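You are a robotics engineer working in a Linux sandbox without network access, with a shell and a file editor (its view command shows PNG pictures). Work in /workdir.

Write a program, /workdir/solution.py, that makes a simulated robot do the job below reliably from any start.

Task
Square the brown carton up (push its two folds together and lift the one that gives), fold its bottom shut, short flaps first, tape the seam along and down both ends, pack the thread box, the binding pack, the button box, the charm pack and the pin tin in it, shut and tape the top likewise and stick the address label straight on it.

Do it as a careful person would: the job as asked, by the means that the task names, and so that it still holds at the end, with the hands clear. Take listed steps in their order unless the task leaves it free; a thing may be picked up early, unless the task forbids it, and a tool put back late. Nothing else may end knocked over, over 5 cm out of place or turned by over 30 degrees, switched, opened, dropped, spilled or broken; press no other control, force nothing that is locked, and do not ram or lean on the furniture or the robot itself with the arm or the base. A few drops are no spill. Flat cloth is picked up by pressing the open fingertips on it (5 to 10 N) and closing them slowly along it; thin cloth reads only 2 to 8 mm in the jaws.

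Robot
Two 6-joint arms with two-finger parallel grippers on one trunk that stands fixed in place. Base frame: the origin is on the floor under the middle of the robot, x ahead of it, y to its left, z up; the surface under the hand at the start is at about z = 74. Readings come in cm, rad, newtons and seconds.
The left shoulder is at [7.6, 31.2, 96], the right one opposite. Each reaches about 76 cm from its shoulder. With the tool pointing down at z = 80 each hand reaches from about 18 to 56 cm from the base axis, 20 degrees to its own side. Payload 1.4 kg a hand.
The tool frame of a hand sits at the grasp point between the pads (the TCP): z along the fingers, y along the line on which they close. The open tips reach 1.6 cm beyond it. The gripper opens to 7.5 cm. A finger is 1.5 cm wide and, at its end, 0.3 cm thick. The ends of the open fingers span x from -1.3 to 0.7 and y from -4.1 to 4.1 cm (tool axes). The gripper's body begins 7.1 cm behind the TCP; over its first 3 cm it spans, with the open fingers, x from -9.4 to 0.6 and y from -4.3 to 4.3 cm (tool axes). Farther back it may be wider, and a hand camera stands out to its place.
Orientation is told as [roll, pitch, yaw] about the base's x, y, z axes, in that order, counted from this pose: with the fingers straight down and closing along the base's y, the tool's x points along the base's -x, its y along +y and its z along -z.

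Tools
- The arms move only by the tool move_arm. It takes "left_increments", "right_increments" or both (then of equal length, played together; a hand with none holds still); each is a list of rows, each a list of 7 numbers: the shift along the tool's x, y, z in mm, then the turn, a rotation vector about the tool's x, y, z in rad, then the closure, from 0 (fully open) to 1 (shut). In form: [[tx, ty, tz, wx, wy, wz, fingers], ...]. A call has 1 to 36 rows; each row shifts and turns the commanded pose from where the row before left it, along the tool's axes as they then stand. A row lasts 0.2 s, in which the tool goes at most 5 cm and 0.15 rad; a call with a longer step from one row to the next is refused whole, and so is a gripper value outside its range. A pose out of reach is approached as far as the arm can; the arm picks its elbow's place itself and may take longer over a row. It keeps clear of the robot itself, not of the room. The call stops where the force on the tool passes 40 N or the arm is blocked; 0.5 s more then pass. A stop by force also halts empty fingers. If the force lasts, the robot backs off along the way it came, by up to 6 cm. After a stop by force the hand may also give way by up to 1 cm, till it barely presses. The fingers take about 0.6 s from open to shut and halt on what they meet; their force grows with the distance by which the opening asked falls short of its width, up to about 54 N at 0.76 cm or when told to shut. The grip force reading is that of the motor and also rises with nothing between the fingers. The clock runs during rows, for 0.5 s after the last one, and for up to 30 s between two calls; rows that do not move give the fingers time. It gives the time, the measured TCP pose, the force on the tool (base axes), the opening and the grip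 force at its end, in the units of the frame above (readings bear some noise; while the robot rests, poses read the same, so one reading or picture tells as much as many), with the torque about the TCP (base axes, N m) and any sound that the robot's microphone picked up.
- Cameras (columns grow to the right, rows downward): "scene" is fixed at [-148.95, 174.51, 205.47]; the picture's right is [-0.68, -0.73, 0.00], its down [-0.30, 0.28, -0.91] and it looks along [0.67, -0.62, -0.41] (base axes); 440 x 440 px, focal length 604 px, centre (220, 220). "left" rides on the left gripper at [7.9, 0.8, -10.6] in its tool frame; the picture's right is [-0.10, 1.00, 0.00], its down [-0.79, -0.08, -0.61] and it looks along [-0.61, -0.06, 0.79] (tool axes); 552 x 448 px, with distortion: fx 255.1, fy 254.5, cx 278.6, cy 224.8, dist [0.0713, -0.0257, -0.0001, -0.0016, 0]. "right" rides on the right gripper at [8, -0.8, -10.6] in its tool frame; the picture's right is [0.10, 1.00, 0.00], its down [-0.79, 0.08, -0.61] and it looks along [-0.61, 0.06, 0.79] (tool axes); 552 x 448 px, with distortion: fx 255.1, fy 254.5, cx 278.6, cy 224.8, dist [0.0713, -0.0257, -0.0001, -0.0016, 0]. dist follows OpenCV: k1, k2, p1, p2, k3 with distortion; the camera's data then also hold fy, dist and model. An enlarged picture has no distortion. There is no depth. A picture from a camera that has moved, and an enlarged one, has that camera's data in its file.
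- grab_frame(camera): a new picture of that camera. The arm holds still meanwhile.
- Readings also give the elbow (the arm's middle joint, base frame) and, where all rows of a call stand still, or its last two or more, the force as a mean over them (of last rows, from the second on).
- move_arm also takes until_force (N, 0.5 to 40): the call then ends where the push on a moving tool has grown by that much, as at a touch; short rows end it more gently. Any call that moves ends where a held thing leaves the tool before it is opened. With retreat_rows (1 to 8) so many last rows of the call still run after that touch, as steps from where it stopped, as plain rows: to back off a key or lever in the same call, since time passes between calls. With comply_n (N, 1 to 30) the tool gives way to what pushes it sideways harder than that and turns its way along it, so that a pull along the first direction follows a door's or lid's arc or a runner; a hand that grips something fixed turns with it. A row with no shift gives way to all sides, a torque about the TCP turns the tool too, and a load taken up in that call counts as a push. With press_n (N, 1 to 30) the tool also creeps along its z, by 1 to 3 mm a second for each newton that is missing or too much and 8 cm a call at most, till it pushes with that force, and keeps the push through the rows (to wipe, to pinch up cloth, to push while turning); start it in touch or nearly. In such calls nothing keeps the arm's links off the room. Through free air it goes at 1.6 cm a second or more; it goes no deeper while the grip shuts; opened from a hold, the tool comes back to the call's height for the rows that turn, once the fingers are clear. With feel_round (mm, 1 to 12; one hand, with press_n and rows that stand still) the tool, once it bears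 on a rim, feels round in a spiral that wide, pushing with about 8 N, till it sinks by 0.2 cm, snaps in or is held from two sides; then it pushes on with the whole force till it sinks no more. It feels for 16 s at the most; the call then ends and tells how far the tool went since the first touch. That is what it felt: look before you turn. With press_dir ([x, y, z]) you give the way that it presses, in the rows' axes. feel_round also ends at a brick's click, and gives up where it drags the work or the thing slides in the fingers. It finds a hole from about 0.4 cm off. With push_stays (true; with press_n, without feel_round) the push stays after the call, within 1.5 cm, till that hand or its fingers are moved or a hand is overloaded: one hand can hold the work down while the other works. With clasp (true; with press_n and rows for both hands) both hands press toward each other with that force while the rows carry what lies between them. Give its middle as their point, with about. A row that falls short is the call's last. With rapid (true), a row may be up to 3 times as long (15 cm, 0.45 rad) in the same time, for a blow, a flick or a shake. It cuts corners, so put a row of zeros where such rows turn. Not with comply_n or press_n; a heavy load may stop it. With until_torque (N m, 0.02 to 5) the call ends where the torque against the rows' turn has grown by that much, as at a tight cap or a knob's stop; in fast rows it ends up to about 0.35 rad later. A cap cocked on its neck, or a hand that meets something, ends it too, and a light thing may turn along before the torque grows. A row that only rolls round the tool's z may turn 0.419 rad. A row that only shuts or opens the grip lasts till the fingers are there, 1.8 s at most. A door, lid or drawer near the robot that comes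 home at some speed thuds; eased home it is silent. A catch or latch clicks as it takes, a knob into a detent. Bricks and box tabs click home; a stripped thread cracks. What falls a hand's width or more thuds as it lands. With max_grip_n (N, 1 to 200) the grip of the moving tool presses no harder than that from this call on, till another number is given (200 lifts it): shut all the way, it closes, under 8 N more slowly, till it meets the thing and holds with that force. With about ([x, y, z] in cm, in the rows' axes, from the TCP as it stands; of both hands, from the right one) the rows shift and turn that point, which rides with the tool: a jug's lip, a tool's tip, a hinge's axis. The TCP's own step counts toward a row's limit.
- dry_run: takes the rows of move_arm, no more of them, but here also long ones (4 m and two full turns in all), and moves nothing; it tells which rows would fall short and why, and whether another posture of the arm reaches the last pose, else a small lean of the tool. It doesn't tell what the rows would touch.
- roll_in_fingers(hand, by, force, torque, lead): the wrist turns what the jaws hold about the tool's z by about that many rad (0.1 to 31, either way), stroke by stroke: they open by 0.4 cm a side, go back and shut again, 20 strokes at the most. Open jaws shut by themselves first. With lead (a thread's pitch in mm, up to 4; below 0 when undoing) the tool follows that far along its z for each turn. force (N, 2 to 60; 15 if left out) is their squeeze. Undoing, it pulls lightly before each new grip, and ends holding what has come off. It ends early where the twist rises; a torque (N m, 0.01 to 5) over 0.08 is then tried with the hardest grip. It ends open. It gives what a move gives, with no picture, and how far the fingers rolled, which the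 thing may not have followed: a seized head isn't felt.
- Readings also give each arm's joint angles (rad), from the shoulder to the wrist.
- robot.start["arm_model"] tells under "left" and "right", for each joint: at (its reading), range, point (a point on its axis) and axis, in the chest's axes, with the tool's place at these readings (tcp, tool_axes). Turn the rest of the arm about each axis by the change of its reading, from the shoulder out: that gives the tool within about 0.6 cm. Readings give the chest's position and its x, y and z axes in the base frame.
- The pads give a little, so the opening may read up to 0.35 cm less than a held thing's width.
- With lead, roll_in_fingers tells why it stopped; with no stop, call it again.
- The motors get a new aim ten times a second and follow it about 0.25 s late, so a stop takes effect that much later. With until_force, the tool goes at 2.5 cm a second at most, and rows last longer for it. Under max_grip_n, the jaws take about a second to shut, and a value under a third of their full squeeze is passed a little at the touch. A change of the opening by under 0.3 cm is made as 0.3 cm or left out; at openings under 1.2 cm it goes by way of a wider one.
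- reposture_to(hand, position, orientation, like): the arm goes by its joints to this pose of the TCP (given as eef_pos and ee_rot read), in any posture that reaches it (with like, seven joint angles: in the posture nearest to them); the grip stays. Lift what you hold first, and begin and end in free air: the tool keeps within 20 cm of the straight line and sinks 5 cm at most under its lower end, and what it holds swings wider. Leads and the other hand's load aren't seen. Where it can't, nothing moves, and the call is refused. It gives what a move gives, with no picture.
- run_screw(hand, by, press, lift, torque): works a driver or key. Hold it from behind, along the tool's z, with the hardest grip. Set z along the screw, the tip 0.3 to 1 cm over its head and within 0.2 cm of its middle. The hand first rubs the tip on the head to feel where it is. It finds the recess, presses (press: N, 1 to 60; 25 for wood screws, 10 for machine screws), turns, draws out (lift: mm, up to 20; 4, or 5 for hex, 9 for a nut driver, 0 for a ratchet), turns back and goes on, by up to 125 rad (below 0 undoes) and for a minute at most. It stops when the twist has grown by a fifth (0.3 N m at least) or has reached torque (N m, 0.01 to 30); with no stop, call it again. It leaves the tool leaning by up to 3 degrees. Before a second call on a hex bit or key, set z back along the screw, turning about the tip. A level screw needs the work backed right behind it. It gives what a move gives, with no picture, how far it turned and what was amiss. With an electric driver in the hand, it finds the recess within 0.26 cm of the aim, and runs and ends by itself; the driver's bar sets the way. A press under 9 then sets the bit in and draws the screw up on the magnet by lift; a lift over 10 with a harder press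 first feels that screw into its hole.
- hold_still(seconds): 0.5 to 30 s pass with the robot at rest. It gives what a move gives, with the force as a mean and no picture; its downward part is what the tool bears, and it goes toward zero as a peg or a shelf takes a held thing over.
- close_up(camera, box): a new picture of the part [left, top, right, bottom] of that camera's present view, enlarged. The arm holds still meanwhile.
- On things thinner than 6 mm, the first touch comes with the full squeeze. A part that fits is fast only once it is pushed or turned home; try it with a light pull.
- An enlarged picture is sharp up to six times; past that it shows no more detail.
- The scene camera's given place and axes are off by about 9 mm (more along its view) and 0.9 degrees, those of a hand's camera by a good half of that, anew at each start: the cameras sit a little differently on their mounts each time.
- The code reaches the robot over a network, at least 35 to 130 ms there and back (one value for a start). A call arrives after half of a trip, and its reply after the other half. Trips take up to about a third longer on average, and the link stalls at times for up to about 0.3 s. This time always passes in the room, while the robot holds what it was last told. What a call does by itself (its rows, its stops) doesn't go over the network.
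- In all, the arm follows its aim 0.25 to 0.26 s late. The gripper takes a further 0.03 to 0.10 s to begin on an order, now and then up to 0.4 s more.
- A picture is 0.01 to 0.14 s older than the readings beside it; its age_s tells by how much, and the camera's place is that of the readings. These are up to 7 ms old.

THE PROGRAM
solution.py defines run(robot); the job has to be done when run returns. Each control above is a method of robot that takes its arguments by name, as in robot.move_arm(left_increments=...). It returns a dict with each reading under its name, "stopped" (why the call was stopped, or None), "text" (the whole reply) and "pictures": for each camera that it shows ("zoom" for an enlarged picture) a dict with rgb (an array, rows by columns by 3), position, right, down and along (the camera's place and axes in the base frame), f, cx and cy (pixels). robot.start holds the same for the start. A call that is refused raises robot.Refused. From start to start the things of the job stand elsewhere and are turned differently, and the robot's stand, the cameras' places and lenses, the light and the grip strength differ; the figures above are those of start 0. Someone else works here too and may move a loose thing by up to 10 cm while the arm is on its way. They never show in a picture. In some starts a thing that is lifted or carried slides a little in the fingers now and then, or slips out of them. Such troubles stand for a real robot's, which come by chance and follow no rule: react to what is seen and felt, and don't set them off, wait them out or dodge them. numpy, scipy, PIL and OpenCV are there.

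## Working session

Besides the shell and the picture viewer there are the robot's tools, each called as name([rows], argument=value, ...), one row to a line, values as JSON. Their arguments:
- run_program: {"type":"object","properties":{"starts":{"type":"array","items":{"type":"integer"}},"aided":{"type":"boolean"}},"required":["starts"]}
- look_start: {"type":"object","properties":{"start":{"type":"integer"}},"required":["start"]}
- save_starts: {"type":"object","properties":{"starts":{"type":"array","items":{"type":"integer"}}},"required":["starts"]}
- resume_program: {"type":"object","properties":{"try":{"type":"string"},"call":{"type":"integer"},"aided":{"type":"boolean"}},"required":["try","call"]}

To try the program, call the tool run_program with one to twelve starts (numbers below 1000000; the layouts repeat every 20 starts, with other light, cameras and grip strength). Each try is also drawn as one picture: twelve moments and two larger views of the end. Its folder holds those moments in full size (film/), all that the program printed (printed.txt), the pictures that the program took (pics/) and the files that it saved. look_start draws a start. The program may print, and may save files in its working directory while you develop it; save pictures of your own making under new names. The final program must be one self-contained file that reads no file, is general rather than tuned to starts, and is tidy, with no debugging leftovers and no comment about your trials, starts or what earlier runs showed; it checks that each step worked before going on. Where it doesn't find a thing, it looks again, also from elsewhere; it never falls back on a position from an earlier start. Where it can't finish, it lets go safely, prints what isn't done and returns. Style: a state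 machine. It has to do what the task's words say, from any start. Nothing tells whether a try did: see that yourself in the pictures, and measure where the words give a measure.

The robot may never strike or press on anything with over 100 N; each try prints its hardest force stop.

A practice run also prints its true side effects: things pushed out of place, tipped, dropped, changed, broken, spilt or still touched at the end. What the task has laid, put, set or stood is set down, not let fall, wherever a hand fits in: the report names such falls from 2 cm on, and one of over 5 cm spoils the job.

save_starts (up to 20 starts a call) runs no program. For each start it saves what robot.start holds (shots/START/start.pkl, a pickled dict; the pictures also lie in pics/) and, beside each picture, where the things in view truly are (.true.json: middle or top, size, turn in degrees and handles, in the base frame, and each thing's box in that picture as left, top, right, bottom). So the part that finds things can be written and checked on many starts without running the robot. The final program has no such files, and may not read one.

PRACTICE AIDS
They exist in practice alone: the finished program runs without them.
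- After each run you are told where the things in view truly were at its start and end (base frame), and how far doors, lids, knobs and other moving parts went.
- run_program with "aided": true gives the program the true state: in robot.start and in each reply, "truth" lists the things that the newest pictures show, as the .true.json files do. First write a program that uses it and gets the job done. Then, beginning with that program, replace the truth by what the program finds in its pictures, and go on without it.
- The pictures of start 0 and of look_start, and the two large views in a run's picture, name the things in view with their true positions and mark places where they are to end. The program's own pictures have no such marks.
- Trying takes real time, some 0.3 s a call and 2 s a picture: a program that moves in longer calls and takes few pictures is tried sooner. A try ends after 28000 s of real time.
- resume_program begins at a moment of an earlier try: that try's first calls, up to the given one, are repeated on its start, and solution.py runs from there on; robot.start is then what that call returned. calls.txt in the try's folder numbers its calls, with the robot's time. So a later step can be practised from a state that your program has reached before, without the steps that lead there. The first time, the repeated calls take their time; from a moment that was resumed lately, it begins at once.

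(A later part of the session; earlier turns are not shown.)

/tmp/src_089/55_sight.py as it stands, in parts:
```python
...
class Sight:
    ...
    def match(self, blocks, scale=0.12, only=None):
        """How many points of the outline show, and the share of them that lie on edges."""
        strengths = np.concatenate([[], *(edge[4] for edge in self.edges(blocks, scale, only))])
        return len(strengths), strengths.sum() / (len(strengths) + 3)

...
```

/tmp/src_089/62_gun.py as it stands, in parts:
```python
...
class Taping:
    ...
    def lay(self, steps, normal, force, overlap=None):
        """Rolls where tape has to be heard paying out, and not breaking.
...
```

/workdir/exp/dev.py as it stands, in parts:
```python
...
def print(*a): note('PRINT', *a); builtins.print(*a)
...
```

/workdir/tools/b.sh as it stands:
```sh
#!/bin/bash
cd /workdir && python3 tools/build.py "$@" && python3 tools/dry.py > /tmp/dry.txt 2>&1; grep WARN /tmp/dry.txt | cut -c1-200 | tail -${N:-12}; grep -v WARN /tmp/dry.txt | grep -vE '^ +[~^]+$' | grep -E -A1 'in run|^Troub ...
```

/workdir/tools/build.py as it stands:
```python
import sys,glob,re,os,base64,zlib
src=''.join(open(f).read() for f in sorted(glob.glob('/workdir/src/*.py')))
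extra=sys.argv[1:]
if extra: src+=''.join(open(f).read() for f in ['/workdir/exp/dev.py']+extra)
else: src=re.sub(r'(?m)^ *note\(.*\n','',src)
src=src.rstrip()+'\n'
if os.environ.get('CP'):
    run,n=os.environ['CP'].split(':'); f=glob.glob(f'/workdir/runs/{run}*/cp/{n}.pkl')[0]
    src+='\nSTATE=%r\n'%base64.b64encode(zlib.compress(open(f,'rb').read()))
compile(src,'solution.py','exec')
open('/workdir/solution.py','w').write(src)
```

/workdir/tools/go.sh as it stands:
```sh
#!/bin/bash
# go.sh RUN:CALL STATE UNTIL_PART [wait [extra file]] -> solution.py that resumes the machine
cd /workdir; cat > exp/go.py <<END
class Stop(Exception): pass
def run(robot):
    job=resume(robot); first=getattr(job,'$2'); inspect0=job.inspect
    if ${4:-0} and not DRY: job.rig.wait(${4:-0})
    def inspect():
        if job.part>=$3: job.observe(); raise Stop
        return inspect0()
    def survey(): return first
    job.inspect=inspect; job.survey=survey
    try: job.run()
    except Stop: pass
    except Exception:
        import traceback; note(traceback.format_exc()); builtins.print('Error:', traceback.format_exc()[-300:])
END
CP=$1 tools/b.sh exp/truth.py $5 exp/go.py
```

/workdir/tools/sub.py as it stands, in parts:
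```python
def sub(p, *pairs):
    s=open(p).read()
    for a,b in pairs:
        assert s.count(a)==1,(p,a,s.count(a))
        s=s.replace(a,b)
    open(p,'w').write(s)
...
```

```bash
cd /workdir && cat src/62_gun.py | sed -n 60,222p; grep -E "^[0-9]+ (roll|shut|tape gun)|in hand tape" runs/090_start87/log.txt | sed -n '20,62p' | cut -c1-150
```

```text
    Set down at the place that is returned, it goes on turning the same way and comes to lie on its proper side.
    """
    def grip(degrees, yaw):
        return tool_at((-11, -1.75, 0.5), about(Y, -degrees) @ hand_axes(yaw), PAD)

    hand = rig.right
    degrees, yaw = max(product((180, 165, 195, 150, 210, 218), (0, 180)),
                       key=lambda option: min(gun_room(rig, frame, grip(*option)), 0.2))
    offset = (frame[:3, 3] - hand.base)[:2]
    nearer = hand.base[:2] + offset * min(1, 33 / np.hypot(*offset))
    lifted = pose((*nearer, GUN_LEVEL + 23), (frame @ grip(180, yaw))[:3, :3])
    note("hang", degrees, yaw, gun_room(rig, frame, grip(degrees, yaw)), hand.solve(hand.eased(lifted, FINGERTIP))[1])
    grip_gun(rig, frame, grip(degrees, yaw), 20)
    rig.move({hand: [between(shifted(hand.goal, 9 * Z), lifted, share) for share in (0.25, 1)]}, speed=6)
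    hold_gun(hand, grip(38, yaw))
    hand.allow_for_slide(grip(116, yaw))
    return GUN_PARK if yaw else GUN_PARK @ pose(axes=about(Z, -35))


def tape_shows(views, carton):
    """Whether a band that differs from the card beside it runs along the seam and down the near wall."""
    top, across = LONG_HINGE + CARD / 2, np.arange(-5.5, 5.6, 0.25)
    places = [(along, top, Z) for along in np.arange(-10.5, 11, 1.5)]
    places += [(LENGTH / 2, top - down, X) for down in (1, 2.5, 4)]
    points = apply(carton.frame, [[(along, y, height) for y in across] for along, height, _ in places])
    normals = np.array([normal for _, _, normal in places]) @ carton.frame[:3, :3].T
    bands = abs(across) < 1.6, across < -3.4, across > 3.4
    contrast = np.full(len(places), np.nan)
    for view in views:
        pixels = view.project(points)
        tones = view.sample(view.tones, pixels) * (1, 1, 0.5)
        tones[view.sample(view.clear, pixels) < 0.99] = np.nan
        tones[(unit(view.eye - points[:, 0]) * normals).sum(1) < 0.2] = np.nan
        middle, *sides = (np.median(tones[:, band], axis=1) for band in bands)
        contrast = np.fmax(contrast, np.fmin(*np.linalg.norm(middle - sides, axis=2)))
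    note("   tape", *np.nan_to_num(100 * contrast, nan=-1).astype(int))
    return np.isnan(contrast).sum() < 6 and np.nanmin(contrast) > 0.035


class Taping:
    """One strip of tape: up the far wall, along the seam, and down the near wall.

    It begins while the gripped gun still lies on the table.
    """

    END, TOP = LENGTH / 2 + ROLLER_RADIUS, LID + ROLLER_RADIUS   # the roller's middle on a wall and on the flaps
    LEG = 5.5

    def __init__(self, rig, carton):
        self.rig, self.hand, self.frame = rig, rig.right, carton.frame
        self.extra = np.zeros(3)       # push that makes up for the drag, in the carton's axes
        self.rise = 0.0                # by how much the roller lies higher than the arm's readings tell
        self.at = None                 # the roller's last step: along the seam, height and tilt
        self.whole = True              # no break has been heard
        self.first_seen, self.slide = GUN.in_hand(rig.look(self.hand), BACKHAND), np.zeros(5)

    def gun_has_slid(self):
        """Looks how the gun sits in the fingers, and allows for a small change from now on."""
        seen = GUN.in_hand(self.rig.look(self.hand), BACKHAND, self.first_seen + self.slide)
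        self.slide = (seen - self.first_seen) * (1, 0, 0, 1, 0)
        grip = slid(BACKHAND, self.slide)
        change = np.linalg.norm(apply(inverse(grip), ROLLER) - apply(inverse(self.hand.grip), ROLLER))
        note("   slid", seen - self.first_seen, change)
        if change > 0.6:
            self.hand.allow_for_slide(grip)
        if abs(self.slide[3]) > 13:
            raise Trouble("the gun has swung round in the fingers")
        return change > 0.6

    def way(self, along, height, tilt, push=(0, 0, 0)):
        return Way(gun_over(self.frame, along, height - self.rise, tilt) @ self.hand.grip, None,
                   self.frame[:3, :3] @ push, apply(inverse(self.hand.grip), ROLLER))

    def roll(self, steps, normal=(0, 0, 0), force=0.0):
        """Leads the roller through steps while it presses along a normal, and never back; returns the sounds."""
        hand, axes, normal, sounds = self.hand, self.frame[:3, :3], np.asarray(normal, float), set()
        for step in steps:
            ahead = unit((step[0] - self.at[0], 0, step[1] - self.at[1]))
            if self.gun_has_slid():
                sounds |= heard(self.rig.move({hand: self.way(*step, -normal)}, speed=4, spin=20))
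            for _ in range(3):
                sounds |= heard(self.rig.move({hand: self.way(*step, normal * force + self.extra)}, speed=4, spin=20))
                miss = hand.miss() @ axes
                if np.linalg.norm(miss) > 3.2:
                    raise Trouble("the roller has left its way")
                miss -= normal * (normal @ miss)
                behind = miss @ ahead
                self.extra = self.extra + 0.7 * hand.effort(axes @ (miss - 0.5 * ahead * min(behind, 0))) @ axes
                self.extra /= max(1, np.linalg.norm(self.extra) / 6)
                note("roll", step, apply(inverse(self.frame) @ hand.now(), hand.point), self.extra, hand.opening, np.degrees(np.arcsin(-(hand.now() @ inverse(hand.grip))[2, ::2])), *sounds)
                if behind < 0.5:
                    break
            self.at = step
        return sounds

    def lay(self, steps, normal, force, overlap=None):
        """Rolls where tape has to be heard paying out, and not breaking.

        The step with the given index may run onto the strip of the carton's other end, which clicks as a break does.
        """
        sounds = [self.roll([step], normal, force) for step in steps]
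        self.whole &= any("rip" in heard_there for heard_there in sounds)
        self.whole &= all("snap" not in heard_there or index == overlap for index, heard_there in enumerate(sounds))

    def shut_flaps(self):
        """The left hand's open fingers press both long flaps down."""
        hand, axes = self.rig.left, lean_axes(self.frame, 30, 0, 180)
        self.rig.go({hand: touch(self.frame, (6, 0, LID + 8), axes, opening=JAW)})
        steps = ((4, 0, JAW), (3, 8, 7), (1.5, 14, 6), (0.3, 20, 5))
        self.rig.move({hand: [touch(self.frame, (6, 0, LID + rise), axes, -force * Z, opening)
                              for rise, force, opening in steps]}, speed=4, rest=1)
        note("shut", hand.miss())
        if hand.miss()[2] < -0.8:
            raise Trouble("the long flaps do not go down")

    def steady(self, point, lean):
        """One fingertip holds the carton; more force than this would drive it into the card."""
        hand, axes = self.rig.left, lean_axes(self.frame, *lean)
        lift_off(self.rig, [hand], self.frame[:3, :3] @ (1.5, -2, 3))
        self.rig.go({hand: touch(self.frame, (*point, LID + 3), axes, opening=0)})
        self.rig.move({hand: [touch(self.frame, (*point, LID + 0.4), axes, -force * Z) for force in (0, 13)]}, speed=4)

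    def far_half(self):
        hand, end, top = self.hand, self.END, self.TOP
        start = (-end, LID - self.LEG, 96)
        self.rig.go({hand: self.way(-end - 2.5, *start[1:])}, speed=15)
        if self.gun_has_slid():
            self.rig.move({hand: self.way(-end - 2.5, *start[1:])}, speed=4)
        self.rig.move({hand: [self.way(*start), self.way(*start, 7 * X + 0.7 * Z)]}, speed=3, rest=3)
        self.at, self.extra = start, 1.5 * Z
        self.lay([(-end, LID - depth, 96) for depth in (4, 2.5, 1.2)], X, 7, overlap=0)
        self.roll([(-end, LID - 0.9, 96)], X, 1)
        self.extra /= 2
        self.roll([(-end, top, 95), (-9.8, top, 92)])
        self.extra[2] = 0
        self.lay([(-9, top, 90), (-7, top, 88), (-4.5, top, 84)], -Z, 11)

    def near_half(self):
        end, top = self.END, self.TOP
        self.steady((1.8, -6.3), (16, -47, 173))
        self.extra = 1.3 * X
        self.lay([(-1.5, top, 76), (1.5, top, 68), (4.5, top, 59), (7.5, top, 51), (10.3, top, 45)], -Z, 9)
        self.steady((-2.5, -2.2), (22, -46, 179))
        self.extra /= 2
        self.roll([(11, top, 45)], -Z, 1)
        self.rise = np.clip(self.hand.miss()[2] - CARD / 2, 0, 0.8)
        self.roll([(end + 0.6, top - 0.2, 43), (end + 0.7, LID - 0.6, 41), (end + 0.4, LID - 1.8, 40)])
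        self.extra = -0.5 * Z
        self.roll([(end - 0.2, LID - 2.0, 40)], -X, 3)
        self.extra[2] -= 1
        self.lay([(end, LID - depth, 40) for depth in (3.6, self.LEG)], -X, 6, overlap=1)

    def cut(self):
        """Tips the gun till its blade bites, and backs off."""
        hand = self.hand
        for tilt in range(47, 73, 5):
            reach = max(ROLLER_RADIUS, -apply(gun_over(np.eye(4), 0, 0, tilt), BLADE)[0])
            way = self.way(LENGTH / 2 + reach, LID - self.LEG, tilt, self.extra - 6 * X)
            if "snap" in heard(self.rig.move({hand: way}, speed=3, spin=15)):
                break
        note("cut", tilt)
        self.rig.move({hand: self.way(self.END + 4, LID - 5, 58)}, speed=3)
        lift_off(self.rig, [self.rig.left], (0, 2, 3))
225 roll (11 6.65 45) (11.56 -0.04 5.88) (-0.5 -1.15 -1.02) 2.18 (46.22 -0.96)
227 roll (13.65 6.45 43) (13.88 -0.28 5.78) (0.15 0.22 -0.14) 2.18 (43.49 -0.25)
229 roll (13.75 4.85 41) (13.83 0.17 4.24) (-0.55 -0.92 -0.85) 2.18 (41.41 -0.44)
231 roll (13.45 3.65 40) (13.56 0.09 2.9) (-0.96 -1.52 -1.16) 2.18 (40.6 -0.48)
233 roll (12.85 3.45 40) (12.96 0.02 2.88) (-0.1 -0.16 -0.61) 2.18 (40 -0.25) rip
235 roll (13.05 1.85 40) (12.95 0.23 0.85) (-0.33 -0.59 -1.73) 2.18 (39.79 -1.05) rip
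237 roll (13.05 -0.05 40) (12.95 0.29 -0.91) (-1.09 -1.83 -2.46) 2.18 (39.71 -1.16) rip
544 tape gun 2.18
548 shut (0.83 -0.57 0.63)
553 roll (-13.05 1.45 96) (-12.45 -0.26 1.74) (-0.1 0.6 1.5) 2.18 (83.78 0.39) rip
555 roll (-13.05 2.95 96) (-12.47 -0.06 3.2) (-0.11 0.65 1.36) 2.18 (83.43 0.18) rip
557 roll (-13.05 4.25 96) (-12.46 -0.08 4.36) (-0.14 0.83 1.34) 2.18 (83.37 0.17)
559 roll (-13.05 4.55 96) (-12.22 0.1 5.1) (-0.1 0.32 0.84) 2.18 (82.88 0.21)
561 roll (-13.05 6.65 95) (-12.93 0.02 6.61) (-0.09 0.18 0.46) 2.18 (85.12 0.16)
563 roll (-9.8 6.65 92) (-9.77 -0.07 6.83) (-0.13 0.19 0.25) 2.18 (88.29 0.29)
565 roll (-9 6.65 90) (-9.36 0.29 6.07) (0.08 -0.81 -0.38) 2.18 (89.06 -0.61) rip
567 roll (-7 6.65 88) (-8.09 0.21 6.05) (0.58 -1.64 -0.53) 2.18 (85.87 -0.32) rip
568 roll (-7 6.65 88) (-7.75 0.05 6.06) (0.92 -1.9 -0.48) 2.18 (86.15 -0.33) rip
569 roll (-7 6.65 88) (-7.08 0.04 6.05) (0.96 -2.05 -0.54) 2.18 (87.06 -0.47) rip
571 roll (-4.5 6.65 84) (-3.84 0.05 6.07) (0.82 -2.2 -0.71) 2.18 (84.45 -0.34) rip
577 roll (-1.5 6.65 76) (-0.04 0.53 6.07) (0.86 -2.62 -2.07) 2.18 (78.39 -0.9) rip
579 roll (1.5 6.65 68) (3.14 0.04 6.05) (0.23 -3.57 -3.07) 2.18 (70.18 -0.4) rip
581 roll (4.5 6.65 59) (6.17 -0.23 6.04) (-0.32 -3.59 -3.29) 2.18 (61.01 -0.04) rip
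583 roll (7.5 6.65 51) (9.29 -0.3 6.08) (-1.09 -4.05 -3.8) 2.18 (53.46 0.3) rip
611 tape gun 2.18
615 shut (2.41 -1.73 0.68)
621 roll (-13.05 1.45 96) (-12.57 -0.05 1.61) (-0.02 0.07 1.42) 2.18 (83.57 0.19) rip
623 roll (-13.05 2.95 96) (-12.55 -0.08 3.08) (-0.04 0.23 1.39) 2.18 (83.34 0.13)
625 roll (-13.05 4.25 96) (-12.54 -0.03 4.36) (-0.05 0.27 1.33) 2.18 (83.28 0.08) rip
627 roll (-13.05 4.55 96) (-12.37 0.01 5.09) (-0.04 0.03 0.92) 2.18 (83.44 0.32)
629 roll (-13.05 6.65 95) (-12.9 -0.02 6.56) (-0.09 0.19 0.61) 2.18 (85.46 0.05)
631 roll (-9.8 6.65 92) (-9.7 -0.09 6.87) (-0.15 0.21 0.34) 2.18 (88.28 0.3)
633 roll (-9 6.65 90) (-9.51 -0 6.17) (0.07 0.11 0.06) 2.18 (88.92 -0.2) rip
634 roll (-9 6.65 90) (-9.54 0.06 6.16) (0.31 -0.2 0.03) 2.18 (88.55 -0.45) rip
635 roll (-9 6.65 90) (-9.46 -0.01 6.16) (0.51 -0.27 0.1) 2.18 (88.6 -0.29) rip
637 roll (-7 6.65 88) (-7.58 0.1 6.18) (0.78 -0.71 0.02) 2.18 (86.52 -0.24) rip
638 roll (-7 6.65 88) (-7.45 0.09 6.17) (1 -1.12 -0.08) 2.18 (86.45 -0.3) rip
640 roll (-4.5 6.65 84) (-3.94 0.19 6.18) (0.9 -1.8 -0.55) 2.18 (84.33 -0.49) rip
646 roll (-1.5 6.65 76) (-0.27 0.39 6.18) (0.91 -1.96 -1.57) 2.18 (77.8 -0.58) rip
648 roll (1.5 6.65 68) (2.84 -0.04 6.13) (0.45 -2.34 -2.07) 2.18 (69.78 -0.14) rip
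650 roll (4.5 6.65 59) (5.76 -0.21 6.14) (0.09 -2.16 -2.08) 2.18 (60.84 -0.09) rip
652 roll (7.5 6.65 51) (8.88 -0.17 6.15) (-0.81 -3.2 -3.03) 2.18 (52.82 0.03) rip
654 roll (10.3 6.65 45) (11.62 -0.21 6.18) (-1.75 -4.23 -3.87) 2.18 (46.93 -0.06) rip
```

```bash
cd /workdir && python3 - <<'E'
import re,glob,numpy as np
from collections import defaultdict
D=defaultdict(list)
for f in sorted(glob.glob('runs/0[789][0-9]_*/log.txt')):
    if f[5:8] not in ('077','080','084','090'): continue
    last={}; 
    for l in open(f):
        m=re.match(r'\d+ roll \((.*?)\) \((.*?)\) \((.*?)\)',l)
        if m: D[m[1]].append([*map(float,m[2].split()),*map(float,m[3].split())])
for k,v in D.items():
    v=np.array(v); print(k.ljust(16),len(v),'x %.2f %.2f %.2f'%(v[:,0].min(),v[:,0].mean(),v[:,0].max()),' y %.2f %.2f %.2f'%(v[:,1].min(),v[:,1].mean(),v[:,1].max()),' z %.2f %.2f %.2f'%(v[:,2].min(),v[:,2].mean(),v[:,2].max()),' extra',v[:,3:].mean(0).round(1),'%.1f'%np.linalg.norm(v[:,3:],axis=1).max())
v=np.array(D['10.3 6.65 45']); print(np.sort(v[:,0])[-14:])
E
```

```text
-13.05 1.45 96   97 x -12.83 -12.52 -12.11  y -0.53 -0.13 0.19  z 1.36 1.66 1.97  extra [-0.   0.2  1.5] 2.3
-13.05 2.95 96   97 x -12.76 -12.50 -12.11  y -0.39 -0.06 0.19  z 2.90 3.11 3.52  extra [-0.1  0.3  1.4] 3.1
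-13.05 4.25 96   97 x -12.78 -12.46 -12.00  y -0.23 -0.01 0.19  z 4.12 4.35 4.57  extra [-0.1  0.3  1.4] 3.3
-13.05 4.55 96   97 x -12.81 -12.49 -12.01  y -0.30 0.04 0.31  z 4.57 4.99 5.41  extra [-0.  0.  1.] 2.2
-13.05 6.65 95   97 x -13.52 -13.21 -12.82  y -0.29 -0.06 0.22  z 6.33 6.68 7.09  extra [0.  0.2 0.6] 1.6
-9.8 6.65 92     97 x -10.17 -9.91 -9.56  y -0.28 -0.10 0.12  z 6.61 6.89 7.13  extra [0.  0.1 0.3] 1.6
-9 6.65 90       267 x -10.34 -9.68 -9.03  y -0.44 0.01 0.29  z 5.90 6.41 7.00  extra [0.6 0.  0.2] 3.2
-7 6.65 88       175 x -8.58 -7.51 -6.66  y -0.30 0.02 0.46  z 5.91 6.37 7.00  extra [ 1.2 -0.2  0.4] 2.3
-4.5 6.65 84     97 x -4.77 -4.19 -3.68  y -0.15 0.07 0.25  z 5.91 6.37 6.96  extra [ 1.2 -0.5  0.3] 2.6
-1.5 6.65 76     97 x -1.20 -0.73 0.16  y -0.26 0.09 0.53  z 5.91 6.34 6.86  extra [ 1.1 -0.5 -0.5] 3.4
1.5 6.65 68      97 x 1.45 2.16 3.14  y -0.15 -0.00 0.30  z 5.87 6.29 6.74  extra [ 0.8 -0.8 -0.8] 4.7
4.5 6.65 59      97 x 4.48 5.07 6.17  y -0.45 -0.08 0.24  z 5.86 6.28 6.69  extra [ 0.5 -0.9 -1. ] 4.9
7.5 6.65 51      97 x 7.31 8.06 9.29  y -0.38 -0.14 0.13  z 5.92 6.31 6.66  extra [ 0.3 -0.9 -1. ] 5.7
10.3 6.65 45     96 x 10.14 10.71 11.62  y -0.40 -0.13 0.13  z 5.98 6.34 6.70  extra [ 0.3 -0.8 -0.9] 6.0
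11 6.65 45       96 x 10.94 11.37 12.96  y -0.20 0.01 0.33  z 5.00 6.15 6.69  extra [-0.4 -1.1 -1. ] 6.0
13.65 6.45 43    96 x 13.56 13.89 14.59  y -0.42 -0.08 0.30  z 5.05 5.83 6.32  extra [0.3 0.1 0. ] 4.7
13.75 4.85 41    96 x 13.51 13.92 14.26  y -0.46 -0.16 0.32  z 3.84 4.62 5.07  extra [ 0.1  0.  -0.1] 6.0
13.45 3.65 40    96 x 13.34 13.60 14.05  y -0.45 -0.11 0.15  z 2.66 3.35 3.77  extra [-0.1 -0.1 -0.2] 6.0
12.85 3.45 40    96 x 12.58 13.20 13.83  y -0.65 -0.14 0.23  z 2.64 3.12 3.56  extra [0.6 0.8 0.1] 5.7
13.05 1.85 40    96 x 12.56 13.02 13.64  y -0.25 0.33 0.90  z 0.60 1.21 1.72  extra [-0.2 -0.3 -1.5] 6.0
13.05 -0.05 40   96 x 12.53 13.03 13.63  y -0.06 0.27 0.67  z -1.36 -0.68 -0.39  extra [-0.8 -1.2 -2. ] 6.0
[10.98 10.99 11.   11.01 11.01 11.01 11.01 11.03 11.06 11.07 11.09 11.2
 11.26 11.62]
```

```bash
cd /workdir && python3 - <<'E'
exec(open('tools/sub.py').read())
sub('src/62_gun.py',
("        self.whole = True              # no break has been heard\n",
 "        self.early = 0.0               # how far it ran past that step\n        self.whole = True              # no break has been heard\n"),
("            self.at = step\n","            self.at, self.early = step, max(-behind, 0)\n"),
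("        self.lay([(-1.5, top, 76), (1.5, top, 68), (4.5, top, 59), (7.5, top, 51), (10.3, top, 45)], -Z, 9)\n",
 "        seam = ((-1.5, 76), (1.5, 68), (4.5, 59), (7.5, 51), (10.3, 45))   # the roller has to stop short of the edge\n"
 "        self.lay(((min(along, 10.7 - self.early), top, tilt) for along, tilt in seam), -Z, 9)\n"))
E
grep "STATE 3 0 tape" runs/090_start87/log.txt; C=$(grep "STATE 3 0 tape 1" runs/090_start87/log.txt | cut -d' ' -f1); tools/go.sh 090_start87:$C tape 4 | tail -1
```

```text
538 STATE 3 0 tape 1
605 STATE 3 0 tape 2
dry ok, t=138
```

resume_program(try="090_start87", call=538, aided=true)

```text
start 87: the program ran to its end; ended at 1193 s after 86 calls; force stops 0; side effects: none; picture: runs/091_start87/film.png
truly, at the start (base frame, cm): brown carton middle [37.8, -8.9, 74.2], turned -95.0 degrees; thread box middle [54.3, 25.2, 76.1], turned -80.0 degrees; brown carton inside top [33.4, -8.6, 82.3], turned -95.0 degrees; binding pack middle [45.4, 23.7, 75.6], turned -80.0 degrees; button box middle [36.4, 23.2, 75.9], turned -80.0 degrees; charm pack middle [53.1, 14.2, 75.8], turned -80.0 degrees; pin tin middle [41.3, 12.4, 75.7], turned -80.0 degrees; address label middle [59.5, -30.1, 81.5], turned -82.0 degrees; brown carton back wall middle [36.5, -24.8, 75.1], turned to 178.0 degrees (shut 90.0, open 0.0); brown carton back bottom flap middle [27.4, -24.1, 75.1], turned to 0.0 degrees (shut 90.0, open 0.0); brown carton right wall middle [36.3, -28.4, 74.5], turned to 2.0 degrees (shut 90.0, open 0.0); brown carton left wall middle [38.1, -5.4, 74.8], turned to 2.0 degrees (shut 90.0, open 0.0); brown carton back top flap middle [45.6, -25.6, 75.1], turned to 0.0 degrees (shut 90.0, open 0.0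); brown carton front bottom flap middle [28.7, -8.2, 74.2], turned to 0.0 degrees (shut 90.0, open 0.0); brown carton right bottom flap middle [27.5, -27.6, 74.5], turned to -0.0 degrees (shut 90.0, open 0.0); brown carton left bottom flap middle [29.4, -4.7, 74.8], turned to 0.0 degrees (shut 90.0, open 0.0)
truly, at the end (base frame, cm): brown carton middle [48.0, -1.3, 79.2], turned -29.0 degrees; address label middle [59.5, -30.1, 81.5], turned -82.0 degrees; brown carton left top flap middle [37.4, -4.8, 83.9], turned to 90.0 degrees (shut 90.0, open 0.0); brown carton back top flap middle [42.1, -12.1, 84.3], turned to 90.2 degrees (shut 90.0, open 0.0); brown carton front top flap middle [46.0, -4.9, 84.3], turned to 90.3 degrees (shut 90.0, open 0.0); brown carton left wall middle [33.8, -2.8, 79.2], turned to 89.6 degrees (shut 90.0, open 0.0); brown carton back wall middle [40.1, -15.7, 79.2], turned to 90.4 degrees (shut 90.0, open 0.0); brown carton right top flap middle [50.7, -12.2, 83.9], turned to 90.0 degrees (shut 90.0, open 0.0); brown carton back bottom flap middle [42.1, -12.1, 74.2], turned to 90.0 degrees (shut 90.0, open 0.0); brown carton right wall middle [54.2, -14.2, 79.2], turned to 89.6 degrees (shut 90.0, open 0.0); order board middle [46.2, 19.3, 74.3], turned -80.0 degrees; label feeder middle [62.0, -29.7, 77.7], turned -82.0 degrees; red tape gun middle [39.1, -54.7, 76.9], turned 40.0 degrees
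truly, parts that move: brown carton back wall turns from 90 (shut) to 0 (open) degrees: 178 at the start, 45 to 178 on the way, 90.4 at the end; brown carton back bottom flap turns from 90 (shut) to 0 (open) degrees: 0 at the start, -2.4 to 90.3 on the way, 90 at the end; brown carton right wall turns from 90 (shut) to 0 (open) degrees: 2 at the start, 2 to 135 on the way, 89.6 at the end; brown carton left wall turns from 90 (shut) to 0 (open) degrees: 2 at the start, 2 to 95.5 on the way, 89.6 at the end; brown carton back top flap turns from 90 (shut) to 0 (open) degrees: 0 at the start, 0 to 90.3 on the way, 90.2 at the end; brown carton front bottom flap turns from 90 (shut) to 0 (open) degrees: 0 at the start, -1.5 to 90.3 on the way, 90 at the end; brown carton right bottom flap turns from 90 (shut) to 0 (open) degrees: -0 at the start, -0 to 152 on the way, 89.7 at the end; brown carton left bottom flap turns from 90 (shut) to 0 (open) degrees: 0 at the start, 0 to 152.6 on the way, 89.7 at the end
```

```bash
cd /workdir && grep -v "slid\|NONE" runs/091_start87/log.txt | cut -c1-150
```

```text
538 STATE 3 0 survey 1
538 STATE 3 0 tape 2
540    find tape gun (37.96 -54.96 40.3) 146 0.86 0.91 -0.18  err (-0.09 0.08 0 0.3)
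544 tape gun 2.18
548 shut (0.84 -0.54 0.63)
554 roll (-13.05 1.45 96) (-12.48 -0.26 1.87) (-0.1 0.55 1.4) 2.18 (83.38 0.33) rip
556 roll (-13.05 2.95 96) (-12.49 -0.12 3.19) (-0.14 0.79 1.32) 2.18 (83.57 0.15) rip
558 roll (-13.05 4.25 96) (-12.49 -0.01 4.3) (-0.14 0.8 1.29) 2.18 (83.32 -0.01)
560 roll (-13.05 4.55 96) (-12.32 -0.07 5.01) (-0.16 0.79 1) 2.18 (83.38 0.32)
562 roll (-13.05 6.65 95) (-12.86 -0.14 6.58) (-0.2 0.91 0.73) 2.18 (85.16 0.2)
564 roll (-9.8 6.65 92) (-9.73 0.04 6.78) (-0.21 0.64 0.45) 2.18 (88.05 0.07)
566 roll (-9 6.65 90) (-9.48 0.12 6.13) (0.01 0.15 -0.12) 2.18 (89.21 -0.45) rip
568 roll (-7 6.65 88) (-8.11 0.14 6.16) (0.51 -0.46 -0.16) 2.18 (86.16 -0.32) rip
569 roll (-7 6.65 88) (-7.67 0.05 6.11) (0.82 -0.71 -0.12) 2.18 (86.42 -0.32) rip
570 roll (-7 6.65 88) (-7.12 0.03 6.14) (0.88 -0.82 -0.15) 2.18 (87.29 -0.41) rip
572 roll (-4.5 6.65 84) (-3.95 0.1 6.11) (0.76 -1.18 -0.44) 2.18 (84.31 -0.61) rip
578 roll (-1.5 6.65 76) (-0.06 0.22 6.12) (0.89 -1.16 -1.04) 2.18 (78.06 -0.56) rip
580    ! heard: rip, rip
580 roll (1.5 6.65 68) (2.78 0.08 6.12) (0.33 -2.26 -2.1) 2.18 (69.65 -0.51) rip
582 roll (4.5 6.65 59) (5.96 -0.03 6.08) (-0.6 -3.73 -3.49) 2.18 (60.95 -0.11) rip
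584 roll (7.5 6.65 51) (9.07 -0.47 6.12) (-0.57 -2.36 -2.53) 2.18 (53.3 0.31) rip
586 roll (9.13 6.65 45) (10.32 -0.17 6.15) (-1.59 -3.57 -3.53) 2.18 (46.92 0.03) rip
591 roll (11 6.65 45) (11.71 -0.02 6.08) (-1.78 -3.22 -2.87) 2.18 (45.7 -0.5)
593 roll (13.65 6.45 43) (14.46 -0.05 5.42) (-0.82 -1.06 -0.88) 2.18 (43.7 -0.56)
595 roll (13.75 4.85 41) (14.06 0.03 4.54) (-2.29 -3.15 -2.47) 2.18 (40.94 -0.36)
597 roll (13.45 3.65 40) (13.94 -0.23 3.13) (-2.52 -3.02 -2.32) 2.18 (40.27 -0.02)
599 roll (12.85 3.45 40) (13.13 0.07 3.02) (-0.27 -0.42 -0.78) 2.18 (39.42 -0.17) rip
601 roll (13.05 1.85 40) (13.17 0.53 1.03) (-1.91 -2.94 -3.52) 2.18 (39.48 -1.18)
603    ! heard: rip, snap, rip
603 roll (13.05 -0.05 40) (13.18 0.48 -0.84) (-2.54 -3.87 -3.81) 2.18 (39.55 -1.36) rip snap
605    ! heard: snap, rip, snap
605 cut 52
607 whole True
614 STATE 3 0 check_tape 1
620 carton stands (43.42 -8.75 150.5) sh 0 fl (90 90 90 90) un (90 90 90 90) q 0.90 | err (0.11 -0.01 -0.49) sh 1 (-0 -0 -0 -0) res 0.08
620    tape 35 29 27 24 22 19 23 27 30 33 37 41 44 46 48 40 40 38
620 STATE 4 0 inspect 1
624 carton stands (43.42 -8.74 150.5) sh 0 fl (90 90 90 90) un (90 90 90 90) q 0.89 | err (0.11 -0 -0.5) sh 1 (-0 -0 -0 -0) res 0.08
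```

```bash
cd /workdir && cp -r src /tmp/src_091 && tools/b.sh exp/truth.py | tail -1
```

```text
dry ok, t=1148
```

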